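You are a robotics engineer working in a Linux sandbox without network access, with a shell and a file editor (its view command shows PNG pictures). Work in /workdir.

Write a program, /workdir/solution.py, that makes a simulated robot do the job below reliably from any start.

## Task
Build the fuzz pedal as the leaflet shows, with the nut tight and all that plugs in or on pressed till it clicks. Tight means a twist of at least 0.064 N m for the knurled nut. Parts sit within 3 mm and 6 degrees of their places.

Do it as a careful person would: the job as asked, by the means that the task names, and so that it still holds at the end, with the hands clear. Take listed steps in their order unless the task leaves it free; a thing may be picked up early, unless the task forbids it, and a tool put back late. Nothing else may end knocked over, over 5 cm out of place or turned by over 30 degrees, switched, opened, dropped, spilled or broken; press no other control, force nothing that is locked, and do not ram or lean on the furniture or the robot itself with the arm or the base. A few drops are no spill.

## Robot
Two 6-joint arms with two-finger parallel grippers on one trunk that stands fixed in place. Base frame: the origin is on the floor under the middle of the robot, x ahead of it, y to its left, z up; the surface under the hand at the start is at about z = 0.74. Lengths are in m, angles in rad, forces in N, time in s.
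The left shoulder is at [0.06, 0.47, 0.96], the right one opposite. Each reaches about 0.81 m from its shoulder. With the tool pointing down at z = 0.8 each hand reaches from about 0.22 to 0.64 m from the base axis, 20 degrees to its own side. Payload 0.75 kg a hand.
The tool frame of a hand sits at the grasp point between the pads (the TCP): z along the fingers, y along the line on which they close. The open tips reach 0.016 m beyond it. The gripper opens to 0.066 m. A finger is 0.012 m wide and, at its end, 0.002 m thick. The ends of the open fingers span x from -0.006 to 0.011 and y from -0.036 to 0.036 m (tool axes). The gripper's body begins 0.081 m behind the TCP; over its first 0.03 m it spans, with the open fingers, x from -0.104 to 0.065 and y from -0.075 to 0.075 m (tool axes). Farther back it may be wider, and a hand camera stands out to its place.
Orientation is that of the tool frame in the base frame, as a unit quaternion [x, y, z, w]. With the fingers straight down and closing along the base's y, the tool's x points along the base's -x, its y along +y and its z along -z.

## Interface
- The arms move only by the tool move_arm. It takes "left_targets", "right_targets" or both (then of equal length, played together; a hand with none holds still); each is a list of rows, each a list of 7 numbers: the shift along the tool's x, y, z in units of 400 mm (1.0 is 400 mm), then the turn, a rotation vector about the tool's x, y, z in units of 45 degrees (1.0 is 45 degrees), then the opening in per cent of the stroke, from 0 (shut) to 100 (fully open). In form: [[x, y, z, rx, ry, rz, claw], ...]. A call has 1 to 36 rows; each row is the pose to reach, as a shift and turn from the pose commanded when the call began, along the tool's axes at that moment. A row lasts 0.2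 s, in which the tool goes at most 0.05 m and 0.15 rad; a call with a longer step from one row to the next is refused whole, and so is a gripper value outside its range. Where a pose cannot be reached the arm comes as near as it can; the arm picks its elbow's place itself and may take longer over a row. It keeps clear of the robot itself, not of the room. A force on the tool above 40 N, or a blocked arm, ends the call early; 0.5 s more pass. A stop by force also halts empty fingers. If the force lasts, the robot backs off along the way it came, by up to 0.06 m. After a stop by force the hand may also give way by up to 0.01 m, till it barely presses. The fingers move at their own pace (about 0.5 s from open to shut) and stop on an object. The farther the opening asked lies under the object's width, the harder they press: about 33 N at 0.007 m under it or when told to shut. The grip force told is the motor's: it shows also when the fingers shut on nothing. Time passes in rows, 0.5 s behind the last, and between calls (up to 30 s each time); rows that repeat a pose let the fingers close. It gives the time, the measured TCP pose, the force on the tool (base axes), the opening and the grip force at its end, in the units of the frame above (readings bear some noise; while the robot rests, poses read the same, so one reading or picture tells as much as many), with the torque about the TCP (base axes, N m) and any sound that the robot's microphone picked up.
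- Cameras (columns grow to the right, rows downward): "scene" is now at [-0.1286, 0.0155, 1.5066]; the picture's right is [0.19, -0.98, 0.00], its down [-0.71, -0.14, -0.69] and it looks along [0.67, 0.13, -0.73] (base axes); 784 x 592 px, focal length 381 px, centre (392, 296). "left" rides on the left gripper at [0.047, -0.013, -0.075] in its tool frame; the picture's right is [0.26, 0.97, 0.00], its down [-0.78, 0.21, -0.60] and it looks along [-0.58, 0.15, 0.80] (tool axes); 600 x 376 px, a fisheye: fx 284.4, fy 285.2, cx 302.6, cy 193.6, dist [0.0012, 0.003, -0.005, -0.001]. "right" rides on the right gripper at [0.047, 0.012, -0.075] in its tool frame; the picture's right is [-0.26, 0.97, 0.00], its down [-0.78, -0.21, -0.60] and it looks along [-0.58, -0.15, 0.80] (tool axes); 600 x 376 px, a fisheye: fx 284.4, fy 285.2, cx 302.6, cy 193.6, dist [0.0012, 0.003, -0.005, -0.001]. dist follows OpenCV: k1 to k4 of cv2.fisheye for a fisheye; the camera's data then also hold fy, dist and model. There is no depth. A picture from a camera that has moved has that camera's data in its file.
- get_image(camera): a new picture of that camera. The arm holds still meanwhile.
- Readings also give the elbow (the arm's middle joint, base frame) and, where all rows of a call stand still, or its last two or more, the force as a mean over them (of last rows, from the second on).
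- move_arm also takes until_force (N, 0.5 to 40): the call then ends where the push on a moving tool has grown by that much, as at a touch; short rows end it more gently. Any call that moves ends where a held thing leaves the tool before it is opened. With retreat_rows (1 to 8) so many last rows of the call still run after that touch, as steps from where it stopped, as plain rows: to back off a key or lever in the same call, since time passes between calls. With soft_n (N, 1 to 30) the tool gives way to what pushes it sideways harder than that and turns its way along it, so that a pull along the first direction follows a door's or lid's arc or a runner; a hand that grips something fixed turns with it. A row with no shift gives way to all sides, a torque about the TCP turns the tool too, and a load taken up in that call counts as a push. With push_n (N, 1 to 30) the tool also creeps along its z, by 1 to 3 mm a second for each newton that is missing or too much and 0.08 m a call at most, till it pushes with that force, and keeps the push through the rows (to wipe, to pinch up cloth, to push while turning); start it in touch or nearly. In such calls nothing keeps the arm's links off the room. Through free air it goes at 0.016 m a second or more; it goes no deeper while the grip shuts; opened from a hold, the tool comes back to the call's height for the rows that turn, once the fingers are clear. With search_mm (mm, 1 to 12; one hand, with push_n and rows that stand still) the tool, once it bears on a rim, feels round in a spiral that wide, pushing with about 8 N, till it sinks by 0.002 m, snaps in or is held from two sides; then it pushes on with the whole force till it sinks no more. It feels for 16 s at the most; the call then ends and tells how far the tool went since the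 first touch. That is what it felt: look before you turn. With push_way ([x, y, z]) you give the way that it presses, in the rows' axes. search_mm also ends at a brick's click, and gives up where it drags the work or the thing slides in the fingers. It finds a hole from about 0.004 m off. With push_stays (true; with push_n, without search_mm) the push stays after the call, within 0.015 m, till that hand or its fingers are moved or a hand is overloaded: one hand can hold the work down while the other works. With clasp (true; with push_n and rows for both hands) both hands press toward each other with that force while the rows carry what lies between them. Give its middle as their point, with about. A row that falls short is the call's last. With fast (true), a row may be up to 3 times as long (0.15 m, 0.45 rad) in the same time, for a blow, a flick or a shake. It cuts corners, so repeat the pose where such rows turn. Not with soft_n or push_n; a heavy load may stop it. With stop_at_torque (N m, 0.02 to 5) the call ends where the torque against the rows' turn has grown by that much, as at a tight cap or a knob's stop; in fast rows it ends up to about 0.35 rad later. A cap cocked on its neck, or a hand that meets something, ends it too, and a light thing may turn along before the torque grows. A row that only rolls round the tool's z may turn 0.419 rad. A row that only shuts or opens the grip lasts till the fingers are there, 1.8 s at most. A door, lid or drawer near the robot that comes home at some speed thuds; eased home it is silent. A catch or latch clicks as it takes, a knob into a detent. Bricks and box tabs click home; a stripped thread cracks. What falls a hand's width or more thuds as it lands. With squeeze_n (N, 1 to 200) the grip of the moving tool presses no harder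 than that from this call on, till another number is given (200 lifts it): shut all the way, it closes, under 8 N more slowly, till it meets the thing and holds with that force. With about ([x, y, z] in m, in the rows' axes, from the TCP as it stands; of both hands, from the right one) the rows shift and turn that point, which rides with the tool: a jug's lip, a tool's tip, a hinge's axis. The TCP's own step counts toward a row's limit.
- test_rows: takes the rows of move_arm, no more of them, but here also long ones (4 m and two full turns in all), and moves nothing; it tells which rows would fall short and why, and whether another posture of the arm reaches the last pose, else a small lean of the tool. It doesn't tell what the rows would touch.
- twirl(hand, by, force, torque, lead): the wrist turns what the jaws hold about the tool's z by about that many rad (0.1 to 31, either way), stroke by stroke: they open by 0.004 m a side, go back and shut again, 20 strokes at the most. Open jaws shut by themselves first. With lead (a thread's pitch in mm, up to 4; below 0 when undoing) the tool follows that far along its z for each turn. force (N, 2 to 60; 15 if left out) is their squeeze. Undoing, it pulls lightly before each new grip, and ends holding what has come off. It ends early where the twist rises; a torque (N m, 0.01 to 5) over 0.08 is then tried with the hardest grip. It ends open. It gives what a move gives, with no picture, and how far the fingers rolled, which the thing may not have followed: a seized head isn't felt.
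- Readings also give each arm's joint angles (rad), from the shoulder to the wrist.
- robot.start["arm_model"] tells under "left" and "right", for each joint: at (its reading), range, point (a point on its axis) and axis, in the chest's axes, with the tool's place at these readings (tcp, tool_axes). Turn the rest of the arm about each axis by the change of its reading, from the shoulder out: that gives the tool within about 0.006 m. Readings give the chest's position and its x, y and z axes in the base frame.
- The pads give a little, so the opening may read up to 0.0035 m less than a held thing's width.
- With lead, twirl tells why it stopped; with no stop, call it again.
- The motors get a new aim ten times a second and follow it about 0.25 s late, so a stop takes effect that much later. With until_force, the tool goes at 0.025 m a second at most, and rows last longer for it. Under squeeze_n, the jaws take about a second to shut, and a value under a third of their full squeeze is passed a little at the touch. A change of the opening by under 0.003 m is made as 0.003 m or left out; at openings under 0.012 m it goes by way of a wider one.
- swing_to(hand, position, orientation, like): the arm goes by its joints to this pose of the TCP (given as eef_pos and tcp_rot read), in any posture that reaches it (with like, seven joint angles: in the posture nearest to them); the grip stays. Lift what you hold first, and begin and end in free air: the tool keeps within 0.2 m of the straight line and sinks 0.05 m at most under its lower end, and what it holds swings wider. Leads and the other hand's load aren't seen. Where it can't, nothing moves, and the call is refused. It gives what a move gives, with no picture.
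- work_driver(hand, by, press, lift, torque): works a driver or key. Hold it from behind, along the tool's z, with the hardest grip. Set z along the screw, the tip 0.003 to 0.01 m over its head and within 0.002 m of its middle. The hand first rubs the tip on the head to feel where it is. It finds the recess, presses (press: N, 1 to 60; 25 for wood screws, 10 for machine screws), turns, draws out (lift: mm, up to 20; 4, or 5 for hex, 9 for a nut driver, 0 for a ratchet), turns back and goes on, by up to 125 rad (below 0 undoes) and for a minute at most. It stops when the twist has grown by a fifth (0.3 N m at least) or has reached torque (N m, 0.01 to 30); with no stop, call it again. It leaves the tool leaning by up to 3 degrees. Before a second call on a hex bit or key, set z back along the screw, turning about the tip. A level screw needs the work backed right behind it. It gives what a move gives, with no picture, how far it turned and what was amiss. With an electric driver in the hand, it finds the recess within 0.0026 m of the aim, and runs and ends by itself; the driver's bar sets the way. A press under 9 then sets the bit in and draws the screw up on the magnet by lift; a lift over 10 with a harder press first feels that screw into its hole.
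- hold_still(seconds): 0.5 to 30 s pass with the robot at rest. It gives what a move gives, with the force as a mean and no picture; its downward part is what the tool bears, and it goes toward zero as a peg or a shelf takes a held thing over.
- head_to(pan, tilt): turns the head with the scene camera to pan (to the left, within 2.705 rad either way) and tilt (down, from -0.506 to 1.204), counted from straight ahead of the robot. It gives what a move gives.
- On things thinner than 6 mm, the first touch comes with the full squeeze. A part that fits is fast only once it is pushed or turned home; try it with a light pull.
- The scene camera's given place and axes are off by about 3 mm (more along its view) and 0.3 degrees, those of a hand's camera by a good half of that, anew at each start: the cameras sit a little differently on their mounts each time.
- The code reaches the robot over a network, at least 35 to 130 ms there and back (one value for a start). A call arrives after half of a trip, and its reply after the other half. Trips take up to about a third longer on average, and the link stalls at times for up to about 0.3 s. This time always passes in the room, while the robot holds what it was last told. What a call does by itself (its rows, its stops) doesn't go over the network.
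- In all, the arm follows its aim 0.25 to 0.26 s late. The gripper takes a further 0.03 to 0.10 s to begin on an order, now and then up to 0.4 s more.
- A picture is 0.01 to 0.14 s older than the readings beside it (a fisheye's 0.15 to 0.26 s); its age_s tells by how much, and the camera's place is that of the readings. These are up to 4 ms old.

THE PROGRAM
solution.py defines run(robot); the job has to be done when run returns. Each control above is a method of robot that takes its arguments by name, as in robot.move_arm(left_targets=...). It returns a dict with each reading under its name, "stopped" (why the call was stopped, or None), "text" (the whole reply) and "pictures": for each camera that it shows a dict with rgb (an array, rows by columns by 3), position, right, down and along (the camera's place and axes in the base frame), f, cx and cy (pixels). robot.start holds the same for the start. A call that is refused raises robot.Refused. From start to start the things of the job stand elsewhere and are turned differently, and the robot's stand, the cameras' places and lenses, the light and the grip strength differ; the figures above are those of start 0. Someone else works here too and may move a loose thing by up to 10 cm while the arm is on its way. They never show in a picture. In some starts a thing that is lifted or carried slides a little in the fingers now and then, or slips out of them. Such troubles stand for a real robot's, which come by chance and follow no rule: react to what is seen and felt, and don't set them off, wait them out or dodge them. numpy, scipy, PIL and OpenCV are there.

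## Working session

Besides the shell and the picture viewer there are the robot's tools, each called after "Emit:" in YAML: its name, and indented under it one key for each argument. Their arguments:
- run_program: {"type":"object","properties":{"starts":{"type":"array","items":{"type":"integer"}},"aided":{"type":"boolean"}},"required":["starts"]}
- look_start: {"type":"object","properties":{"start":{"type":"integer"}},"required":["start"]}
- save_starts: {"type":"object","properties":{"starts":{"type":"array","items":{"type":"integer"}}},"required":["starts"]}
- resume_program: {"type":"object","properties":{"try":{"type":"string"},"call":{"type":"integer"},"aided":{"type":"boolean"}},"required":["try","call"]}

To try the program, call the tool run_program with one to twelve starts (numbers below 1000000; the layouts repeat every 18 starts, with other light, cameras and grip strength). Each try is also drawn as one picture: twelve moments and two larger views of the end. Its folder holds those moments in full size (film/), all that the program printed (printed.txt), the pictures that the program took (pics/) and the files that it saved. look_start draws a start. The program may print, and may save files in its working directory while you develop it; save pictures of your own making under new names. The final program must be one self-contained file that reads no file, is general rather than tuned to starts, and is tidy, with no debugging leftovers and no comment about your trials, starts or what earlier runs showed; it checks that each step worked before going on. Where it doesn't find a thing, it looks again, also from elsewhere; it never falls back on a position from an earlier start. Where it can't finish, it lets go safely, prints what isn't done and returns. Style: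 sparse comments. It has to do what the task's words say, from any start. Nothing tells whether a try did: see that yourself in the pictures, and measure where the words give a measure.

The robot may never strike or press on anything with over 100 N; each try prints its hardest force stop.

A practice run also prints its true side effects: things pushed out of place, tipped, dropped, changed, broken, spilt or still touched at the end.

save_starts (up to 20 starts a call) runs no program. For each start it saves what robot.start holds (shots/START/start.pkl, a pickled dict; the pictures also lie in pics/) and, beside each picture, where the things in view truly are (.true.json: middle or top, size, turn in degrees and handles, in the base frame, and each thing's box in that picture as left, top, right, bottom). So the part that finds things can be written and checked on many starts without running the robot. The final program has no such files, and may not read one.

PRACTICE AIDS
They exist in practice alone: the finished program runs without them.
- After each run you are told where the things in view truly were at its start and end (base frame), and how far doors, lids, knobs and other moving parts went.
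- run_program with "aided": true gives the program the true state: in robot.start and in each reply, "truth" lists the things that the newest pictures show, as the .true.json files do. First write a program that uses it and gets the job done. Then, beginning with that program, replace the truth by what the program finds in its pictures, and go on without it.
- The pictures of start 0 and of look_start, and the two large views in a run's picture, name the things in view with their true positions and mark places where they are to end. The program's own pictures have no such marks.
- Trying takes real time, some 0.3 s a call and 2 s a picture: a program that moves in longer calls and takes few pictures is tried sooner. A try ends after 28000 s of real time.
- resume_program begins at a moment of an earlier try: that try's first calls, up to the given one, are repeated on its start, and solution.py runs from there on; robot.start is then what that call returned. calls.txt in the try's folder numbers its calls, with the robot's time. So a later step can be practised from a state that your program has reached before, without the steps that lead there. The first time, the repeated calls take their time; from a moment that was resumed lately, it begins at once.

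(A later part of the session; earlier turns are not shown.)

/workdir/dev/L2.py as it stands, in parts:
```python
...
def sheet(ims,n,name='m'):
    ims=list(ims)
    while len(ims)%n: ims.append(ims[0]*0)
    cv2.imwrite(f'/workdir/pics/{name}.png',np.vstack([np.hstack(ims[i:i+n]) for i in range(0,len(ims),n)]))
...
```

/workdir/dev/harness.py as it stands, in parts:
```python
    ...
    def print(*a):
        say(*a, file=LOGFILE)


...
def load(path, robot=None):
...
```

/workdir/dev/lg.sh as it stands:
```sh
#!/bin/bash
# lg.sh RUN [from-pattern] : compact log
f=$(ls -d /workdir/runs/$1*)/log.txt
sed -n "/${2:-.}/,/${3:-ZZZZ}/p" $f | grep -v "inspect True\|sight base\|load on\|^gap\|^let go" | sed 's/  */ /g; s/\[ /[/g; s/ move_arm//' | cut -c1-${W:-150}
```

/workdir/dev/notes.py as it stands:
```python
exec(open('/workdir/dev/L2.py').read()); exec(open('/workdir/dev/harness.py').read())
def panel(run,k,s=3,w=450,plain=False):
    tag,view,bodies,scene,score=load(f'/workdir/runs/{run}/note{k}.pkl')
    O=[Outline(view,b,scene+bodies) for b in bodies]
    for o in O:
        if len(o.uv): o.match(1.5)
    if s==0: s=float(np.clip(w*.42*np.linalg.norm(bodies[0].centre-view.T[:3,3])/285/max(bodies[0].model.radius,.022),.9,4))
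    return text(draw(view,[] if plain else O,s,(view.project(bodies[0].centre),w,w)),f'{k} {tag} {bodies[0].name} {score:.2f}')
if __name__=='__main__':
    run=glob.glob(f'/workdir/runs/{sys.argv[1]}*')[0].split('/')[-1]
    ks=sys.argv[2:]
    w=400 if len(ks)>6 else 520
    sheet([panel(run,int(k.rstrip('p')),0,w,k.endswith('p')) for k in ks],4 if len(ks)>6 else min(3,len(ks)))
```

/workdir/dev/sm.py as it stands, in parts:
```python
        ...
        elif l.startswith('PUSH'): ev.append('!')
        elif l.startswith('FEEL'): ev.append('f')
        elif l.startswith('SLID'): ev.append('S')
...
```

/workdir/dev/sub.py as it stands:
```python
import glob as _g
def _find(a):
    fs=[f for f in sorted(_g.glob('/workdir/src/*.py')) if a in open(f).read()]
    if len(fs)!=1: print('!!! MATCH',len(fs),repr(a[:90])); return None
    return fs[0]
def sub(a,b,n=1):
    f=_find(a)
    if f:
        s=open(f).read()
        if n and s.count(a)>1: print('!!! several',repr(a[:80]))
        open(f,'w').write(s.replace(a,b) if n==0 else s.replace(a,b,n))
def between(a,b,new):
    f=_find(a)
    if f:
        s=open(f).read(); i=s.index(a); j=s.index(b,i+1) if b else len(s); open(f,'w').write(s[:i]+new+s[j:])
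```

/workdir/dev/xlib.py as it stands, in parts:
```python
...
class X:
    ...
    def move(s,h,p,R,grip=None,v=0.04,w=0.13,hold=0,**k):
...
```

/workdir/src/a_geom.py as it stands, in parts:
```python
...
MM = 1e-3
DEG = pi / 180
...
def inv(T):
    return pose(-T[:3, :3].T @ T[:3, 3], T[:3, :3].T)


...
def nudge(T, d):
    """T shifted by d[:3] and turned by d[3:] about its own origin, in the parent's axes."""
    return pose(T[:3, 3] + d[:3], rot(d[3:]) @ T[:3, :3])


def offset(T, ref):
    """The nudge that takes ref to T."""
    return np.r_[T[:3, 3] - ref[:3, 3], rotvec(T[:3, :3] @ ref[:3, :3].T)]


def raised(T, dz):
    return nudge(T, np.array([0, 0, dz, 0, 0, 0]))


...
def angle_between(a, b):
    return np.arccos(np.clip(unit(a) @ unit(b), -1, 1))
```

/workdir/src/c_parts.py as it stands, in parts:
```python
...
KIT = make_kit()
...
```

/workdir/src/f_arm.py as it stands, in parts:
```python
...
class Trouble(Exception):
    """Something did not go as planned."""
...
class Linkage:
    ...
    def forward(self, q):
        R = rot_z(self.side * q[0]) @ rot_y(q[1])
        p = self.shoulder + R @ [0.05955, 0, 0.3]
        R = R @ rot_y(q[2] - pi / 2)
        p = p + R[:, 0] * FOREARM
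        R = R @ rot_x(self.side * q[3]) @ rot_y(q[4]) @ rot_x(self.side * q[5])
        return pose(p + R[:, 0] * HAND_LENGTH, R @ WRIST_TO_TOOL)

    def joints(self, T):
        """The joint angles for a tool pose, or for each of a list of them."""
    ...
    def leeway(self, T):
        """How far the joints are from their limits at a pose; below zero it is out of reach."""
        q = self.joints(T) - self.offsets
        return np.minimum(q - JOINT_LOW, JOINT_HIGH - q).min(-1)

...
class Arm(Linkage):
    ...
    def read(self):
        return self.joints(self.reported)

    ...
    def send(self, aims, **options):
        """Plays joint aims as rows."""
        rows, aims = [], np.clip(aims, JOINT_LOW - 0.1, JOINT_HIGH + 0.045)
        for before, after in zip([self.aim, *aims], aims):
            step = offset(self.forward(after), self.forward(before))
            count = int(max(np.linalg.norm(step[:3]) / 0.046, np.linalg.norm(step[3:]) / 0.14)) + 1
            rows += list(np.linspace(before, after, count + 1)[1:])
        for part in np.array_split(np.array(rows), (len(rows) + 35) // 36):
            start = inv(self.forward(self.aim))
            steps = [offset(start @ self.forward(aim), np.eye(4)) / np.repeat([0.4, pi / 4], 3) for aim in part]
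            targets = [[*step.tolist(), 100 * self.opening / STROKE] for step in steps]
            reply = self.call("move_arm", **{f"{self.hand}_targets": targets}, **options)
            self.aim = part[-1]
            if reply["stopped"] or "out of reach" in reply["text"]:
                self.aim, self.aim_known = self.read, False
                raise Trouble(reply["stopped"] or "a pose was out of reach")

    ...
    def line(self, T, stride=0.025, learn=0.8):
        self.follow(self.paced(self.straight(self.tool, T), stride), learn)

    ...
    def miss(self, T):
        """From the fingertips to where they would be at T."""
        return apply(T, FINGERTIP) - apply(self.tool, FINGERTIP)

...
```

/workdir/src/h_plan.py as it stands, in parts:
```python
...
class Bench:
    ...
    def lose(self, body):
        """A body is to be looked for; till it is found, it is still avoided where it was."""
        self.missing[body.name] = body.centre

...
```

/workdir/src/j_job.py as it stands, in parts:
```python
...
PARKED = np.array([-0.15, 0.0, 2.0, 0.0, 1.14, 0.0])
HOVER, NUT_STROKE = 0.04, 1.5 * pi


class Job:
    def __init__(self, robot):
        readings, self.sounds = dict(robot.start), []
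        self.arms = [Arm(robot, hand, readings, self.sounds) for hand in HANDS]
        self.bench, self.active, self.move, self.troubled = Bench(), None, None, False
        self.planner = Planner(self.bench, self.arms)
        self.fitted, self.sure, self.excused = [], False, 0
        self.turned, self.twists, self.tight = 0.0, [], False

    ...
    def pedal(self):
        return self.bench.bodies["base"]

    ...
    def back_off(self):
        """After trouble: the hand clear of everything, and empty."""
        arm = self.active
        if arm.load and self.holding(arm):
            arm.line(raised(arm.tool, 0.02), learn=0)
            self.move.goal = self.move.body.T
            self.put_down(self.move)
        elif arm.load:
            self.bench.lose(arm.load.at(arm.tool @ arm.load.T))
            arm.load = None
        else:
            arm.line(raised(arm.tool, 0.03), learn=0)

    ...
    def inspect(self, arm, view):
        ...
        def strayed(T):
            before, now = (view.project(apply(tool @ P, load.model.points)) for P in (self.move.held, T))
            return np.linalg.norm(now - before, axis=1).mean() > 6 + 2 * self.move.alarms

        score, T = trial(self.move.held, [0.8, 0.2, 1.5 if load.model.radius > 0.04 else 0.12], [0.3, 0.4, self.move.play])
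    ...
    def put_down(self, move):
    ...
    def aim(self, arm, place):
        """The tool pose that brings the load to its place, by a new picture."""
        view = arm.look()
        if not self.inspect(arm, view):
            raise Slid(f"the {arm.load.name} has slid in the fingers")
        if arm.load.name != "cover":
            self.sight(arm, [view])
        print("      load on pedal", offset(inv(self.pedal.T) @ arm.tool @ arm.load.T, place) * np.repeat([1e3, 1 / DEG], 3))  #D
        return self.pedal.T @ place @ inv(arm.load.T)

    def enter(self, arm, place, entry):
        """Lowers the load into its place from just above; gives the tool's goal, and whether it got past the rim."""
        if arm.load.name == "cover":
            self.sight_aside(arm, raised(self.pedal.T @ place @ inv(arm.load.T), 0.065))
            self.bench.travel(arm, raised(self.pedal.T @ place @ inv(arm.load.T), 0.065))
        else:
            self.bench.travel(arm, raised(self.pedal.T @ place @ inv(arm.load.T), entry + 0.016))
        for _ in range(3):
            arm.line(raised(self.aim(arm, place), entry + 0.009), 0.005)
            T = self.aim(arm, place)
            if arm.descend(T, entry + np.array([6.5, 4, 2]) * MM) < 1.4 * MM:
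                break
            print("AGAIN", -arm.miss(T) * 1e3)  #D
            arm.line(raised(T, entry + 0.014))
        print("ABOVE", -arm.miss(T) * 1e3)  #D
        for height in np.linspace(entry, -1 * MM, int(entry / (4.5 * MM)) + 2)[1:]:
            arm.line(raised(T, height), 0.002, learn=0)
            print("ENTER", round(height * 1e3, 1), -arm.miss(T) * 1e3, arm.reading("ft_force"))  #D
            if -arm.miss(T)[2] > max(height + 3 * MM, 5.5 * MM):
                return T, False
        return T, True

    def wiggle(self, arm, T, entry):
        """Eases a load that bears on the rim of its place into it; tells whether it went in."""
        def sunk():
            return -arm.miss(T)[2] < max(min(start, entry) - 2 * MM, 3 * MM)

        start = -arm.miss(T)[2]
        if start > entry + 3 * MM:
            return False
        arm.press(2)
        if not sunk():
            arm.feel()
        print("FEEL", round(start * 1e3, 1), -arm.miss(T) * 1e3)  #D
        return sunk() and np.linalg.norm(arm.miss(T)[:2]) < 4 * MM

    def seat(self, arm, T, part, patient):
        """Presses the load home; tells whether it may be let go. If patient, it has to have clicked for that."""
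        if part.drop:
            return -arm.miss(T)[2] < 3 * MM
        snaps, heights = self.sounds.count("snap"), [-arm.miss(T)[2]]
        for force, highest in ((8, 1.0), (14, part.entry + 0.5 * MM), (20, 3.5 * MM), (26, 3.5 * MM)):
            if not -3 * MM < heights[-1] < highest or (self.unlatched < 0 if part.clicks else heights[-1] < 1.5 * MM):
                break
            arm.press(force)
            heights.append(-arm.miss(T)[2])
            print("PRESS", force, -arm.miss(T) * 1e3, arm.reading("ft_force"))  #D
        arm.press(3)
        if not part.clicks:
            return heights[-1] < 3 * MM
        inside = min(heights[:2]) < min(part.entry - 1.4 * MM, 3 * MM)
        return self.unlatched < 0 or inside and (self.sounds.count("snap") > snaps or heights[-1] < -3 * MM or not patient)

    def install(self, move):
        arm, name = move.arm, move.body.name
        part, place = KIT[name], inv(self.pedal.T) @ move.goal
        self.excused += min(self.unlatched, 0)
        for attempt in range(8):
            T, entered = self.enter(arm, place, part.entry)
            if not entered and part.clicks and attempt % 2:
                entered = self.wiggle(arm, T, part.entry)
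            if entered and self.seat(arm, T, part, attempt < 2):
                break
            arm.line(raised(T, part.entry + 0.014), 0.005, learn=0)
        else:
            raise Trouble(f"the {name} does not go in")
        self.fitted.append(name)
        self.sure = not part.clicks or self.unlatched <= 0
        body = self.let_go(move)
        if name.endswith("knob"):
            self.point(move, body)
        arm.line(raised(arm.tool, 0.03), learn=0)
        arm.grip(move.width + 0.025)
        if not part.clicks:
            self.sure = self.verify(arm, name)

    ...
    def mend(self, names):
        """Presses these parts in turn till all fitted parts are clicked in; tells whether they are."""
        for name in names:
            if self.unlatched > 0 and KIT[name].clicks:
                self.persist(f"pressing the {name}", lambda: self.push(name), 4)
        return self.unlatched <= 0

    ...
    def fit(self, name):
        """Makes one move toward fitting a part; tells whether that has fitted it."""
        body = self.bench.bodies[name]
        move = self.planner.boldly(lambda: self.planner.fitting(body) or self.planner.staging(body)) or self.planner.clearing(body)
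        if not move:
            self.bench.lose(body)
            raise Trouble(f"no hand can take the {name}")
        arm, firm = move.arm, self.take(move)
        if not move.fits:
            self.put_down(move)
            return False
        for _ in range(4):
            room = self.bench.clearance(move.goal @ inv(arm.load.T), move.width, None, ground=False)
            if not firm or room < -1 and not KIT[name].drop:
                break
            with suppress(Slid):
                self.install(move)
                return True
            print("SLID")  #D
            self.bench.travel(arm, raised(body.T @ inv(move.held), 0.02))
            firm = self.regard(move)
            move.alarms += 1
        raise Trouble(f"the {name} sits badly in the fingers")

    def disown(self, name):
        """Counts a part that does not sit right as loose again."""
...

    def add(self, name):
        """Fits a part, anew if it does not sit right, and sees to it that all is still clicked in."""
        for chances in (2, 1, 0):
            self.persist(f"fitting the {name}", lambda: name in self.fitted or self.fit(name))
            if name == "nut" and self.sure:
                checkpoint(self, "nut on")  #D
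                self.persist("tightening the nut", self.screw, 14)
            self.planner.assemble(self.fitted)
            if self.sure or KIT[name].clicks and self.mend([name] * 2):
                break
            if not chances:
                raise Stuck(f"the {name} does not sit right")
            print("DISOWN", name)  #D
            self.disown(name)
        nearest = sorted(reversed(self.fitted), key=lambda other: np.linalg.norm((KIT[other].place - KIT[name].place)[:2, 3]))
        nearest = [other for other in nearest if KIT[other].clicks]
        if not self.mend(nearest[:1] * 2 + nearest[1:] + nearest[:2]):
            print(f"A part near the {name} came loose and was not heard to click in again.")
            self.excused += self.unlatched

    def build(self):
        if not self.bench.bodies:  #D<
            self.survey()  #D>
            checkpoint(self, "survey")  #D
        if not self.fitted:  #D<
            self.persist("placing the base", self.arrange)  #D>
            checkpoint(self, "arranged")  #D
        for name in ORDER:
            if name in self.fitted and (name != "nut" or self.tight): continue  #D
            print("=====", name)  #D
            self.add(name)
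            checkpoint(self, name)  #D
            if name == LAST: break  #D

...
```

View /workdir/pics/m.png

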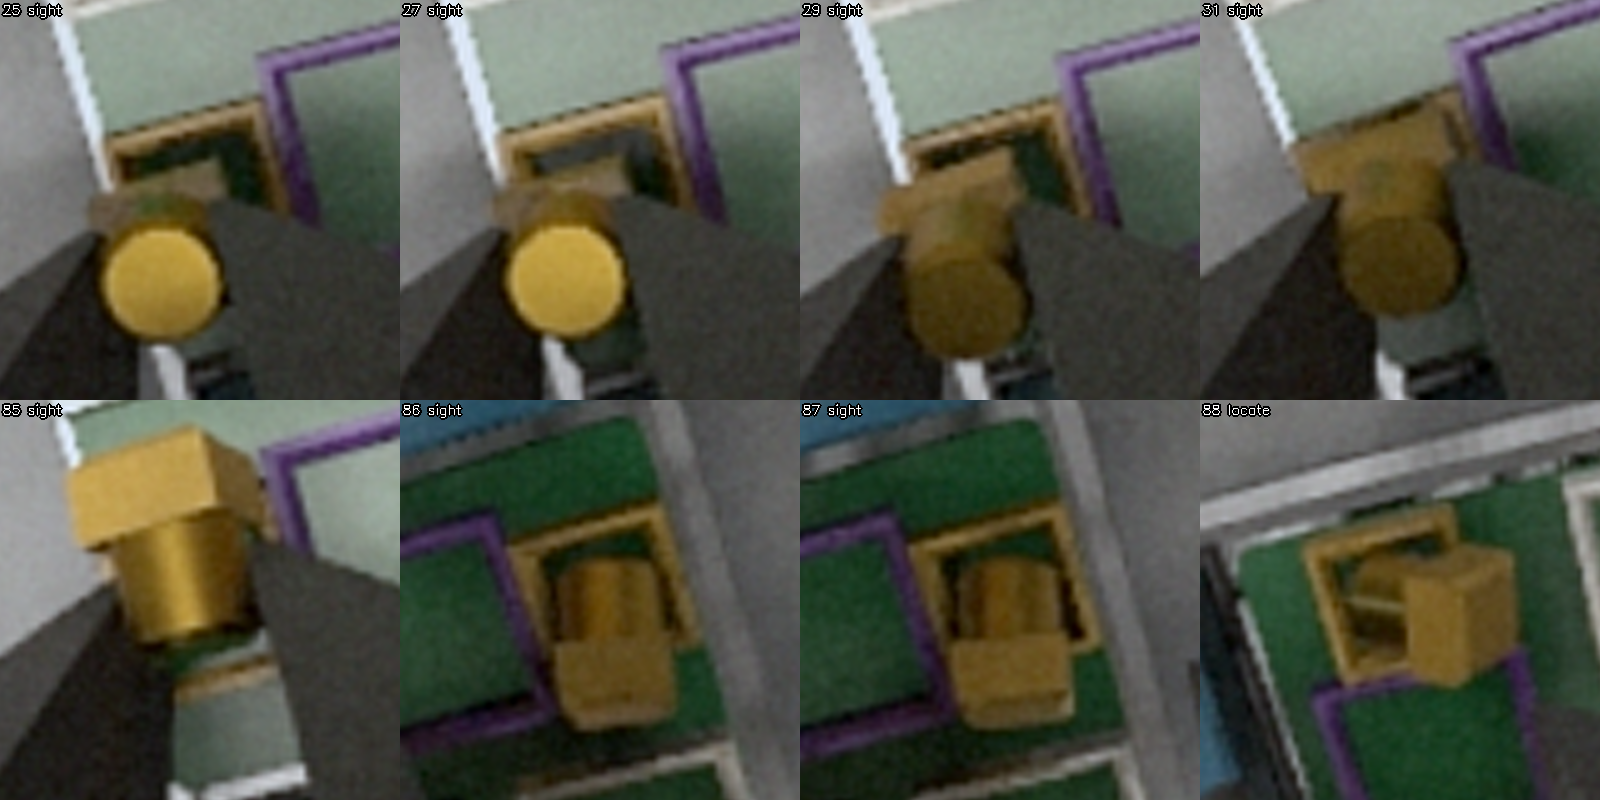

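```bash
cd /workdir && W=140 dev/lg.sh 054_start44 "= switch" | grep -v "^straddle" | sed -n 1,75p; grep -n "= washer" -A40 runs/054_start44/log.txt | grep "load on\|inspect" | head -8
```

```text
===== switch
 note 103 locate switch score 0.60 d [1.83 -0.72 -0.1 ] [0.78 -0.55 1.57]
take left switch miss [-0.67 1. -0.06] tilt 41
put [-0.2 -1.05 0.98] [0.1 0.1 2.4] tilt 39
 note 106 locate switch score 0.57 d [-0.1 3.82 0.02] [0.66 0.16 -0.7 ]
take left switch miss [-2.37 1.62 -0.61] tilt 1
ABOVE [-0.55 -0.1 5.59]
ENTER -1.0 [-0.29 -0.06 0.9 ] [-1.5 1.5 6. ]
PRESS 8 [-0.09 -0.21 0.71] [0.4 -0.1 12. ]
 [486] heard: snap
PRESS 14 [0.12 -0.04 -0.28] [1.6 -2.6 16.5]
== checkpoint 491 switch t=821.9 real=619
===== cover
 note 112 locate cover score 0.54 d [0.24 -0.74 -0.02] [-0.39 0.17 -0.03]
take right cover miss [-1.1 -2.4 -0.23] tilt 14
ABOVE [-0.44 0.19 27.5 ]
ENTER 21.5 [-0.72 -1.4 20.71] [-1.7 -2.9 -0.1]
ENTER 17.0 [0.53 -0.14 17.1 ] [1.5 0.8 -0.9]
ENTER 12.5 [0.04 -0.67 12.09] [-0.9 0.8 0.2]
ENTER 8.0 [1.03 -0.2 9.38] [-1. -2.2 1.1]
ENTER 3.5 [-0.21 -0.07 4.3 ] [0.1 -1.9 1.1]
ENTER -1.0 [0.34 0.23 1.92] [-1. -3.7 3.8]
PRESS 8 [0.23 -0.26 0.92] [0.2 -0.4 14.3]
 note 117 check cover score 0.74 d [0.5 -0.16 1.33] [-0.74 0.11 -0.13]
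== checkpoint 521 cover t=867.5 real=640
===== washer
 note 118 locate washer score 0.79 d [-0.73 -0.09 -0.03] [-0.05 -0.11 3.31]
take right washer miss [-0.82 -1.03 0.77] tilt 0
 slid? 0.26 0.39 [0.23 0.04 -1.06 1.09 -2.27 2.32]
AGAIN [1.11 -0.91 19.2 ]
AGAIN [-1.98 0.5 18.21]
ABOVE [-1.29 -0.49 17.13]
ENTER 14.2 [0.12 -0.72 12.51] [-0.9 -1.8 1. ]
ENTER 10.4 [-1.06 0.01 9.94] [-1.5 -0.7 0.9]
ENTER 6.6 [1.56 0.9 6.68] [-0.5 0.8 0.7]
ENTER 2.8 [1.65 1.03 6.1 ] [-0.9 -1.3 6. ]
 [559] heard: pop
ABOVE [-0.66 -0.54 21.05]
ENTER 14.2 [1.87 0.55 18.5 ] [0.3 -0.7 6.1]
AGAIN [1.34 -1.23 19.48]
ABOVE [0.29 0.68 19.86]
ENTER 14.2 [0.7 2.64 18.46] [-0.2 -1.3 5.5]
ABOVE [0.05 0.44 20.36]
ENTER 14.2 [0.4 0.75 18.56] [-0.2 -0.5 4.9]
AGAIN [0.81 3.59 23.24]
ABOVE [0.82 -0.86 19.88]
ENTER 14.2 [0.74 0.67 18.17] [-1. -1.9 6.5]
 slid? 0.31 0.57 [0.17 -0.01 -1.06 0.91 -3.77 1.08]
 slid? 0.31 0.57 [0.08 -0.01 -0.93 1.28 -4.51 2.93]
ABOVE [-0.33 0.04 20.87]
ENTER 14.2 [1.39 1.41 19.29] [-0.1 0.5 6.7]
 slid? 0.29 0.58 [-0.36 -0.15 -0.18 0.9 -8.48 2.04]
ABOVE [-0.2 0.7 21.47]
ENTER 14.2 [0.71 2.28 17.52] [-0.6 1.9 6.7]
 slid? 0.3 0.6 [-0.26 -0.12 -0.37 1.18 -8.03 0.97]
ABOVE [0.79 -0.83 19.46]
ENTER 14.2 [1.06 1.74 18.2 ] [-2.4 -5.5 4.4]
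Trouble with fitting the washer: the washer does not go in
put [-0.36 0.2 -0.3 ] [-1.6 -0.5 4.6] tilt 0
 note 169 locate washer score 0.78 d [-0.91 0.28 -0.06] [-0.07 -0.13 3.02]
take right washer miss [-0.31 -0.71 1.71] tilt 0
AGAIN [-1.43 0.54 20.54]
ABOVE [-0.06 0.3 18.58]
ENTER 14.2 [0.03 1.53 17.65] [-0.4 -0.7 9.1]
 slid? 0.31 0.61 [0.98 -0.01 -0.79 0.6 -7.9 0.79]
ABOVE [-0.48 0.07 19.72]
ENTER 14.2 [1.67 1.76 19.89] [-1.6 -4.3 4.9]
ABOVE [-0.34 -0.78 19.39]
ENTER 14.2 [-0.18 -0.2 17.73] [-1. -0.1 4.4]
 slid? 0.28 0.62 [0.54 -0.13 0.02 0.14 -9.8 1.61]
ABOVE [0.27 0.11 20.19]
ENTER 14.2 [2.38 4. 18.98] [-1.5 -3.9 4.5]
 slid? 0.26 0.62 [0.73 -0.07 -0.37 0.29 -8.86 1.2 ]
AGAIN [1.49 1.6 21.83]
AGAIN [-0.71 -1.28 19.35]
360-  note 119 inspect True washer score 0.26 d [-0.25 -0.1  -0.07] [ 0.05 -0.44 -0.01]
361-  note 120 inspect True washer score 0.41 d [-0.35 -0.13 -0.06] [ 0.08 -0.61  0.1 ]
363-      load on pedal [-0.44 -0.87 31.54 -0.17 -0.09  0.41]
364-  note 122 inspect True washer score 0.42 d [-0.42 -0.16 -0.06] [ 0.06 -0.54  0.17]
366-      load on pedal [-2.34 -1.58 25.65  0.23  0.11  0.09]
368-  note 124 inspect True washer score 0.41 d [-0.39 -0.16 -0.06] [ 0.06 -0.54  0.1 ]
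370-      load on pedal [ 0.63  0.69 33.91  0.4  -0.17  0.11]
371-  note 126 inspect True washer score 0.41 d [-0.36 -0.13 -0.07] [ 0.11 -0.62  0.04]
```

```bash
cd /workdir && f() { sed -n "/$2/,/$3/p" runs/$1/log.txt | grep -v "sight base\|^gap\|^let go\|^straddle\|load on" | sed 's/  */ /g; s/\[ /[/g; s/ move_arm//' | cut -c1-110; }; f 054_start47 "= blue knob" "Trouble" | head -44; echo; f 054_start47 "= cover" "= washer" | grep -v "ENTER \(17\|12\|8\|3\|-1\)" | tail -36; echo;  f 054_start46 "= red knob" "Trouble" | cut -c1-200; grep refused runs/054_start46/log.txt
```

```text
===== blue knob
 note 199 locate blue knob score 0.59 d [-0.1 -0.08 -0.1 ] [0.03 -0.47 -2.71]
take right blue knob miss [-2.09 -0.14 1.18] tilt 14
 note 200 inspect True blue knob score 0.54 d [-0.31 -0.03 0.03] [0.05 -0.37 0.24]
 pointer -0.9
 note 201 inspect True blue knob score 0.46 d [1.37 0.35 0.07] [0.37 -0.37 1.16]
 pointer -28.8
 note 203 inspect True blue knob score 0.35 d [1.37 0.35 0.07] [0.41 -0.25 1.15]
 pointer -28.5
AGAIN [-2.61 -8.28 50.73]
 note 205 inspect True blue knob score 0.41 d [1.45 0.31 0.07] [0.34 -0.51 1.08]
 pointer -28.7
 note 207 inspect True blue knob score 0.44 d [1.44 0.3 0.07] [0.34 -0.47 1.25]
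 pointer -28.9
AGAIN [-1.33 -5.61 50.11]
 note 209 inspect True blue knob score 0.34 d [1.45 0.32 0.07] [0.28 -0.43 1.07]
 pointer -28.6
 note 211 inspect True blue knob score 0.35 d [1.41 0.3 0.07] [0.26 -0.35 1. ]
 pointer -28.4
AGAIN [-2.29 -2.94 60.12]
ABOVE [-2.92 -7.74 52.38]
ENTER 8.3 [-1.13 -2.99 53.58] [-3.2 -7.6 5.1]
 note 213 inspect True blue knob score 0.42 d [1.48 0.25 0.06] [0.26 -0.37 0.99]
 pointer -28.7
 note 215 inspect True blue knob score 0.37 d [1.49 0.28 0.07] [0.23 -0.37 0.94]
 pointer -29.0
AGAIN [-2.84 -7.06 47.6 ]
 note 217 inspect True blue knob score 0.41 d [1.52 0.25 0.07] [0.26 -0.48 0.74]
 pointer -28.7
 note 219 inspect True blue knob score 0.39 d [1.44 0.26 0.06] [0.23 -0.39 0.82]
 pointer -28.8
AGAIN [-3.38 -9.38 45.62]
 note 221 inspect True blue knob score 0.42 d [1.57 0.24 0.08] [0.27 -0.46 0.77]
 pointer -28.8
 note 223 inspect True blue knob score 0.43 d [1.59 0.26 0.08] [0.23 -0.36 0.72]
 pointer -28.9
AGAIN [-1.52 -3.85 53.61]
ABOVE [-5.1 -13.3 29.36]
ENTER 8.3 [-1.63 -3.66 60.08] [-5.3 -11.2 5.8]
 note 225 inspect True blue knob score 0.40 d [1.61 0.27 0.09] [0.19 -0.5 0.6 ]
 pointer -28.1
 note 227 inspect True blue knob score 0.39 d [1.68 0.26 0.09] [0.22 -0.32 0.66]
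 pointer -28.3
AGAIN [-3.12 -5.55 47.06]

ABOVE [0.18 -0.04 28.26]
ENTER 21.5 [1.4 -0.74 26.12] [1.3 -1.8 7.8]
 note 131 inspect True cover score 0.41 d [-1.07 0.02 0.11] [0.25 -0.67 0.03]
 note 132 inspect True cover score 0.33 d [-1.11 0.03 0.32] [0.14 -0.45 0.11]
ABOVE [-0.27 -0.34 28.22]
ENTER 21.5 [0.75 -0.48 25.73] [2.6 -2.6 10.2]
 note 134 inspect True cover score 0.40 d [-1.09 -0.01 0.13] [0.24 -0.71 0.09]
 slid? 0.33 0.31 [-2.49 0.09 0.01 0.25 -1.27 -0.11]
 note 135 inspect True cover score 0.33 d [-1.08 -0.02 0.27] [0.19 -0.49 0.1 ]
AGAIN [1.76 -1.57 28.76]
 note 136 inspect True cover score 0.36 d [-1.16 0.01 0.36] [0.17 -0.5 0.1 ]
 note 137 inspect True cover score 0.38 d [-1.18 -0.02 0.34] [0.25 -0.55 0.1 ]
ABOVE [-1.02 -0.29 26.57]
ENTER 21.5 [0.55 -1.38 25.07] [-0.4 0.1 8.4]
 note 139 inspect True cover score 0.41 d [-1.06 0. 0.18] [0.17 -0.77 0.11]
 note 140 inspect True cover score 0.37 d [-1.12 0.04 0.32] [0.12 -0.6 0.09]
ABOVE [0.19 -0.25 28.36]
ENTER 21.5 [1. -1.02 25.03] [2. 0.7 10.8]
 note 142 inspect True cover score 0.38 d [-1.05 0.06 0.23] [0.09 -0.8 0.07]
 slid? 0.32 0.32 [-1.39 -0.8 -0.09 2.69 -0.49 -0.57]
 note 143 inspect True cover score 0.32 d [-1.18 -0.11 0.36] [0.6 -0.58 -0.02]
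AGAIN [-2.31 0.14 27.28]
 note 144 inspect True cover score 0.36 d [-1.24 0.06 0.42] [0.08 -0.69 0.09]
 note 145 inspect True cover score 0.37 d [-1.54 -0.13 0.54] [0.73 -0.45 -0.11]
AGAIN [-0.44 -1.95 28.51]
 note 146 inspect True cover score 0.35 d [-0.94 -0.01 0.38] [0.26 -0.53 0.05]
 note 147 inspect True cover score 0.38 d [-1.15 -0.03 0.38] [0.36 -0.62 0.03]
ABOVE [0.03 0.57 27.36]
ENTER 21.5 [0.18 -0.34 22.82] [0. -0.4 1.1]
 note 149 inspect True cover score 0.40 d [-1.11 0.01 0.31] [0.3 -0.85 0.04]
 note 150 inspect True cover score 0.34 d [-1.01 -0.06 0.37] [0.5 -0.57 -0.03]
ABOVE [-0.83 0.31 26.25]
ENTER 21.5 [0.35 0.98 21.03] [-2. 0.4 0. ]
 note 151 check cover score 0.65 d [-0.09 0.83 0.17] [0.9 -0.51 -0.1 ]
== checkpoint 649 cover t=1046.2 real=816
===== washer

===== red knob
 note 189 locate red knob score 0.73 d [0.35 -1.17 -0.11] [-0.47 -0.28 0.37]
take right red knob miss [-2.12 0.69 0.68] tilt 7
 slid? 0.53 0.58 [-2.52 -0.2 -1.16 0.42 -7.04 0.01]
 note 190 inspect True red knob score 0.58 d [-2.52 -0.2 -1.16] [0.42 -7.04 0.01]
 pointer 12.5
 slid? 0.31 0.36 [-2.48 -0.14 -0.57 -0.86 -4.54 0.02]
 note 191 inspect True red knob score 0.31 d [-2.24 -0.24 -0.03] [-0.27 -0.02 0.39]
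 pointer 23.2
Trouble with fitting the red knob: was refused (row 2 steps farther than a row can; nothing moved)
Trouble with fitting the red knob: move_arm was refused (row 2 steps farther than a row can; nothing moved)
```

```bash
cd /workdir && cat > dev/q.py <<'EOF'
exec(open('/workdir/dev/notes.py').read().split("if __name__")[0])
sheet([panel('054_start47',k,0,400,True) for k in (199,200,201,203)]+[panel('054_start46',k,0,400,True) for k in (189,190,191)],4)
EOF
python3 dev/q.py; cat runs/05[34]*/log.txt | grep " locate " | sed 's/transistor [12]/transistor/; s/\(red\|blue\|yellow\) //; s/ jack/_jack/' | awk '{n[$4]=n[$4]" "$6} END{for(k in n) print k, n[k]}' | python3 -c "
import sys,numpy as np
for l in sys.stdin:
    k,*v=l.split(); v=np.sort(np.array(v,float)); print(k,len(v),'low',v[:9],'p25/50',np.percentile(v,[25,50]))"
```

```text
battery 39 low [0.01 0.01 0.02 0.03 0.42 0.53 0.53 0.55 0.55] p25/50 [0.585 0.65 ]
switch 53 low [0.29 0.41 0.41 0.42 0.45 0.45 0.46 0.48 0.48] p25/50 [0.51 0.57]
cap 21 low [0.42 0.48 0.5  0.51 0.52 0.53 0.58 0.58 0.58] p25/50 [0.53 0.59]
nut 19 low [0.38 0.48 0.51 0.53 0.56 0.57 0.58 0.59 0.6 ] p25/50 [0.565 0.61 ]
washer 35 low [0.13 0.15 0.52 0.57 0.59 0.6  0.61 0.62 0.64] p25/50 [0.64 0.75]
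transistor 105 low [0.   0.   0.03 0.38 0.4  0.4  0.51 0.51 0.51] p25/50 [0.61 0.65]
board 24 low [0.54 0.54 0.55 0.57 0.58 0.59 0.59 0.61 0.62] p25/50 [0.59  0.625]
base 35 low [0.15 0.63 0.66 0.67 0.69 0.69 0.69 0.69 0.7 ] p25/50 [0.7  0.72]
white_jack 27 low [0.01 0.45 0.52 0.53 0.55 0.56 0.57 0.58 0.58] p25/50 [0.575 0.61 ]
pot 146 low [0.02 0.46 0.5  0.51 0.52 0.52 0.52 0.53 0.53] p25/50 [0.59 0.63]
knob 65 low [0.02 0.1  0.54 0.55 0.59 0.59 0.61 0.61 0.62] p25/50 [0.68 0.73]
black_jack 26 low [0.37 0.43 0.45 0.5  0.5  0.57 0.58 0.61 0.61] p25/50 [0.5875 0.635 ]
cover 32 low [0.24 0.4  0.43 0.48 0.49 0.52 0.53 0.54 0.54] p25/50 [0.54 0.62]
```

View /workdir/pics/m.png

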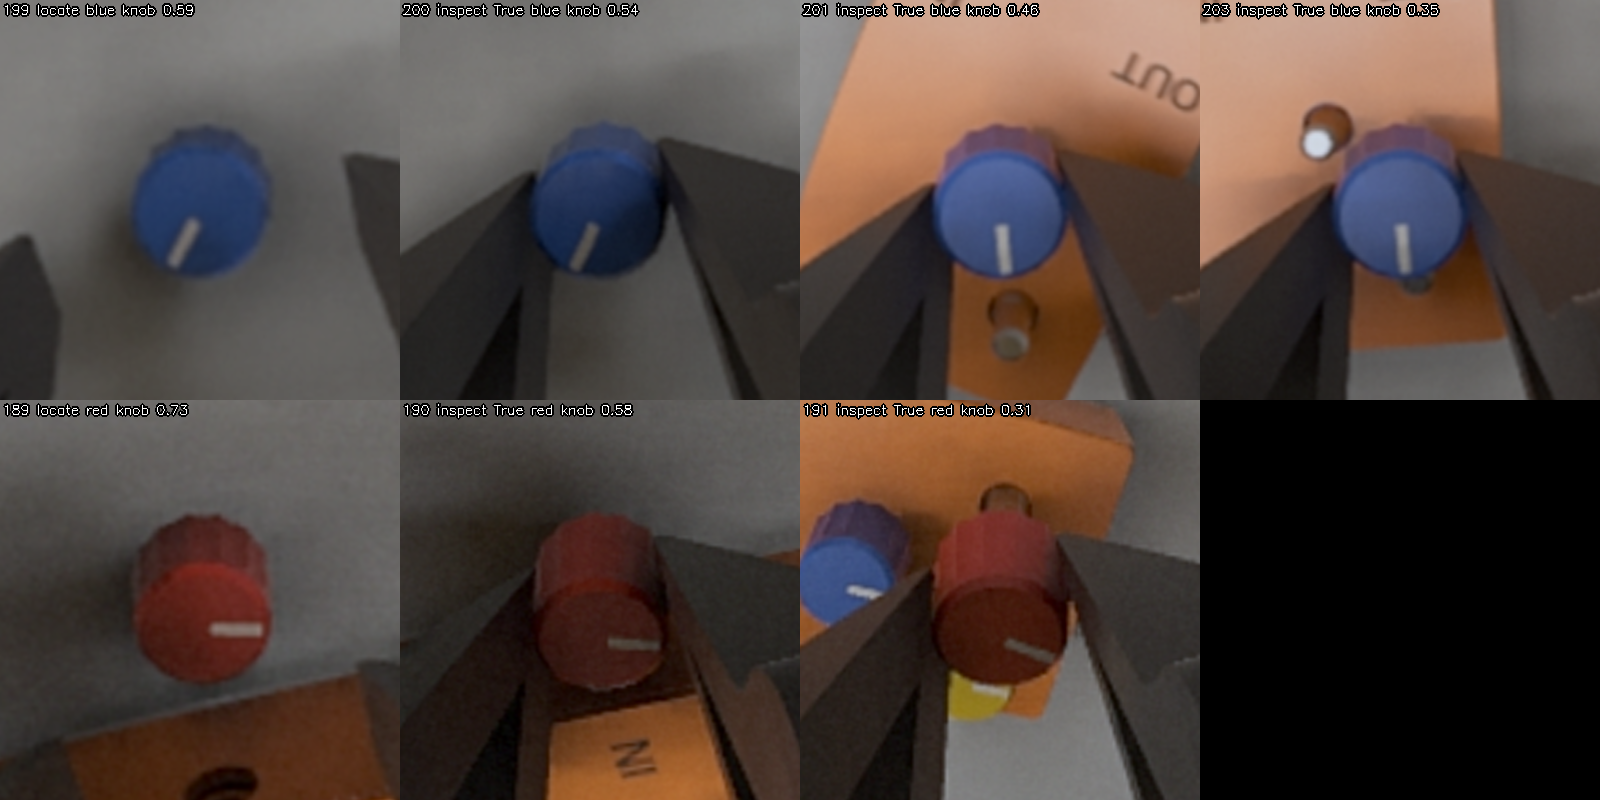

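```bash
cd /workdir && cat > dev/p1.py <<'EOF'
exec(open('/workdir/dev/sub.py').read())
sub('''            step = offset(self.forward(after), self.forward(before))
            count = int(max(np.linalg.norm(step[:3]) / 0.046, np.linalg.norm(step[3:]) / 0.14)) + 1
''','''            poses = [self.forward(q) for q in np.linspace(before, after, 5)]
            step = 4 * np.linalg.norm([offset(a, b).reshape(2, 3) for a, b in zip(poses[1:], poses)], axis=2).max(0)
            count = int(max(step / [0.046, 0.14])) + 1
''')
sub('''            return np.linalg.norm(now - before, axis=1).mean() > 6 + 2 * self.move.alarms
''','''            tipped = angle_between(T[:3, 2], self.move.held[:3, 2]) / DEG
            return max(np.linalg.norm(now - before, axis=1).mean(), 0.6 * tipped) > 6 + 2 * self.move.alarms
''')
sub('''        return self.pedal.T @ place @ inv(arm.load.T)

''','''        T = self.pedal.T @ place @ inv(arm.load.T)
        if arm.leeway(T) < -0.03 or np.abs(arm.joints(T) - arm.read).max() > 1.2:
            raise Trouble(f"the {arm.load.name} cannot be brought to its place as it is held")
        return T

''')
between('''            if -arm.miss(T)[2] > max(height + 3 * MM, 5.5 * MM):''','''    def wiggle(self''','''            if -arm.miss(T)[2] > max(height + 3 * MM, 5.5 * MM):
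                return T, False
        return T, True

    def peck(self, arm, T):
        """Lowers a ring that hangs on a shoulder anew from just over it, till it slips past; tells whether it has."""
        for dither in DITHER:
            height = -arm.miss(T)[2]
            if not 3 * MM < height < 8.5 * MM:
                break
            arm.line(raised(nudge(T, 0.5 * dither), height + 2 * MM), 0.002, learn=0)
            arm.line(nudge(T, 0.5 * dither), 0.002, learn=0)
            print("PECK", -arm.miss(T) * 1e3)  #D
        return -arm.miss(T)[2] < 3 * MM

''')
sub('''        if part.drop:
            return -arm.miss(T)[2] < 3 * MM
        snaps''','''        snaps''')
between('''        self.excused += min(self.unlatched, 0)
        for attempt in range(8):''','''        self.fitted.append(name)''','''        self.excused += min(self.unlatched, 0)
        for attempt, dither in enumerate(DITHER[:5] if part.clicks else DITHER):
            T, entered = self.enter(arm, nudge(place, dither), part.entry)
            if part.drop:
                entered = self.peck(arm, T)
            elif not entered and part.clicks and attempt % 2:
                entered = self.wiggle(arm, T, part.entry)
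            if entered and (part.drop or self.seat(arm, T, part, self.misfits < 2)):
                break
            arm.line(raised(T, -arm.miss(T)[2] + 2 * MM), 0.005, learn=0)
            arm.line(raised(T, part.entry + 0.014), 0.005, learn=0)
            self.misfits += entered
            if entered or self.unlatched > 0:
                raise Trouble(f"the {name} does not go home")
        else:
            raise Trouble(f"the {name} does not go in")
''')
sub('''HOVER, NUT_STROKE = 0.04, 1.5 * pi
''','''HOVER, NUT_STROKE = 0.04, 1.5 * pi
DITHER = np.c_[[0, 0, 1, -1, 0, 0, 1, -1, 1, -1], [0, 0, 0, 0, 1, -1, 1, -1, -1, 1], np.zeros((10, 4))] * MM
''')
sub('''        self.fitted, self.sure, self.excused = [], False, 0''','''        self.fitted, self.sure, self.excused, self.misfits = [], False, 0, 0''')
sub('''        """Makes one move toward fitting a part; tells whether that has fitted it."""
''','''        """Makes one move toward fitting a part; tells whether that has fitted it."""
        self.secure(name)
''')
between('''    def add(self, name):''','''        for chances in (2, 1, 0):''','''    def secure(self, name):
        """If a fitted part was heard to come loose, presses those round this one's place till it clicks again."""
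        nearest = sorted(reversed(self.fitted), key=lambda other: np.linalg.norm((KIT[other].place - KIT[name].place)[:2, 3]))
        nearest = [other for other in nearest if KIT[other].clicks]
        if not self.mend(nearest[:1] * 2 + nearest[1:] + nearest[:2]):
            print(f"A part near the {name} came loose and was not heard to click in again.")
            self.excused += self.unlatched

    def add(self, name):
        """Fits a part, anew if it does not sit right, and sees to it that all is still clicked in."""
        self.misfits = 0
''')
between('''            self.disown(name)
        nearest =''','''    def build(self):''','''            self.disown(name)
        self.secure(name)

''')
sub('''lambda: name in self.fitted or self.fit(name))''','''lambda: name in self.fitted or self.fit(name), 20)''')
sub('''            self.put_down(self.move)
        elif arm.load:''','''            self.put_down(self.move)
            self.bench.lose(self.move.body)
        elif arm.load:''')
EOF
python3 dev/p1.py; sed -i "s/        elif l.startswith('FEEL'): ev.append('f')/        elif l.startswith('FEEL'): ev.append('f')\n        elif l.startswith('PECK'): ev.append('k')/" dev/sm.py; cat dev/L2.py; ls runs/054_start39/pics | wc -l; ls runs/054_start39 | grep ck; ls runs/054_start39/pics | sed -n '60,75p'
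```

```text
import pickle,json,sys,time,os,glob
for f in sorted(glob.glob('/workdir/src/*.py')): exec(compile(open(f).read(),f,'exec'))
np.set_printoptions(precision=2,suppress=True,linewidth=200)
def draw(view,outs=(),s=3,box_=None,gamma=.8):
    im=cv2.resize((255*(np.clip(view.raw*view.balance,0,255)[:,:,::-1]/255)**gamma).astype('u1'),None,fx=s,fy=s,interpolation=cv2.INTER_CUBIC)
    for o in outs:
        if o.view is not view: continue
        for i,uv in enumerate(o.uv):
            good=o.quality[i]*np.exp(-(o.miss[i]/.9)**2)>.4 if hasattr(o,'miss') else 1
            cv2.circle(im,tuple(((uv+.5)*s*16-8).astype(int)),12,(255,255,0) if good else (255,0,255),-1,cv2.LINE_AA,4)
    if box_ is not None:
        (cx,cy),w,h=box_; M=np.float32([[1,0,w/2-cx*s],[0,1,h/2-cy*s]]); im=cv2.warpAffine(im,M,(w,h))
    return im
def text(im,t,y=14): cv2.putText(im,t,(2,y),0,.45,(0,0,0),3); cv2.putText(im,t,(2,y),0,.45,(255,255,255)); return im
def sheet(ims,n,name='m'):
    ims=list(ims)
    while len(ims)%n: ims.append(ims[0]*0)
    cv2.imwrite(f'/workdir/pics/{name}.png',np.vstack([np.hstack(ims[i:i+n]) for i in range(0,len(ims),n)]))
def toolT(r,h): return pose(r[h+'_eef_pos'],Rotation.from_quat(r[h+'_tcp_rot']).as_matrix())
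def short(n): return n.replace('pedal ','').replace('circuit ','').replace(' socket','').replace('potentiometer','pot').replace('foot ','').replace('switch washer','washer').replace('knurled ','').replace('switch topper','cap')
def truths(things):
    out={}
    for t in things:
        n=short(t['name']); k='transistor 1' if n=='transistor' else n
        if k not in KIT: continue
        R=rot_z(t['yaw']*DEG+(pi if n=='white jack' else 0))@rot_y(t['tilt']*DEG)
        T=pose(np.array(t['centre'])-R@KIT[k].model.centre,R)
        if t['tilt']==0: T[2,3]=t['foot_top_z'][0]
        out[(n,tuple(t['centre']))]=(k,T)
    return list(out.values())
NOM={'left':pose([0.04705, -0.01248, -0.07482],rot([-0.54407, -0.41858, 1.26354])),'right':pose([0.04716, 0.01247, -0.07579],rot([-0.4485, -0.58223, 1.75981]))}
def loadsurvey(run):
    P=[x for x in pickle.load(open(f'/workdir/runs/{run}/survey.pkl','rb')) if x[0]!='scene']
    A={h:Linkage(h,NOM[h]) for h in HANDS}; V=[]; things=[]
    for c,p,r in P:
        k=sum(v.arm is A[c] for v in V)
        V.append(A[c].view(p,A[c].joints(View(p).T@inv(NOM[c])),.066*({10:.55,11:.22}.get(k,1)))); things+=r.get('truth',[])
    return A,V,truths(things)
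RUNS=['008_start3','008_start6','008_start8']+[f'009_start{n}' for n in range(101,107)]
180
ck145.pkl
ck59.pkl
ck73.pkl
078_right.png
084_right.json
084_right.png
087_right.json
087_right.png
095_left.json
095_left.png
101_left.json
101_left.png
103_left.json
103_left.png
105_left.json
105_left.png
119_left.json
119_left.png
121_left.json
```

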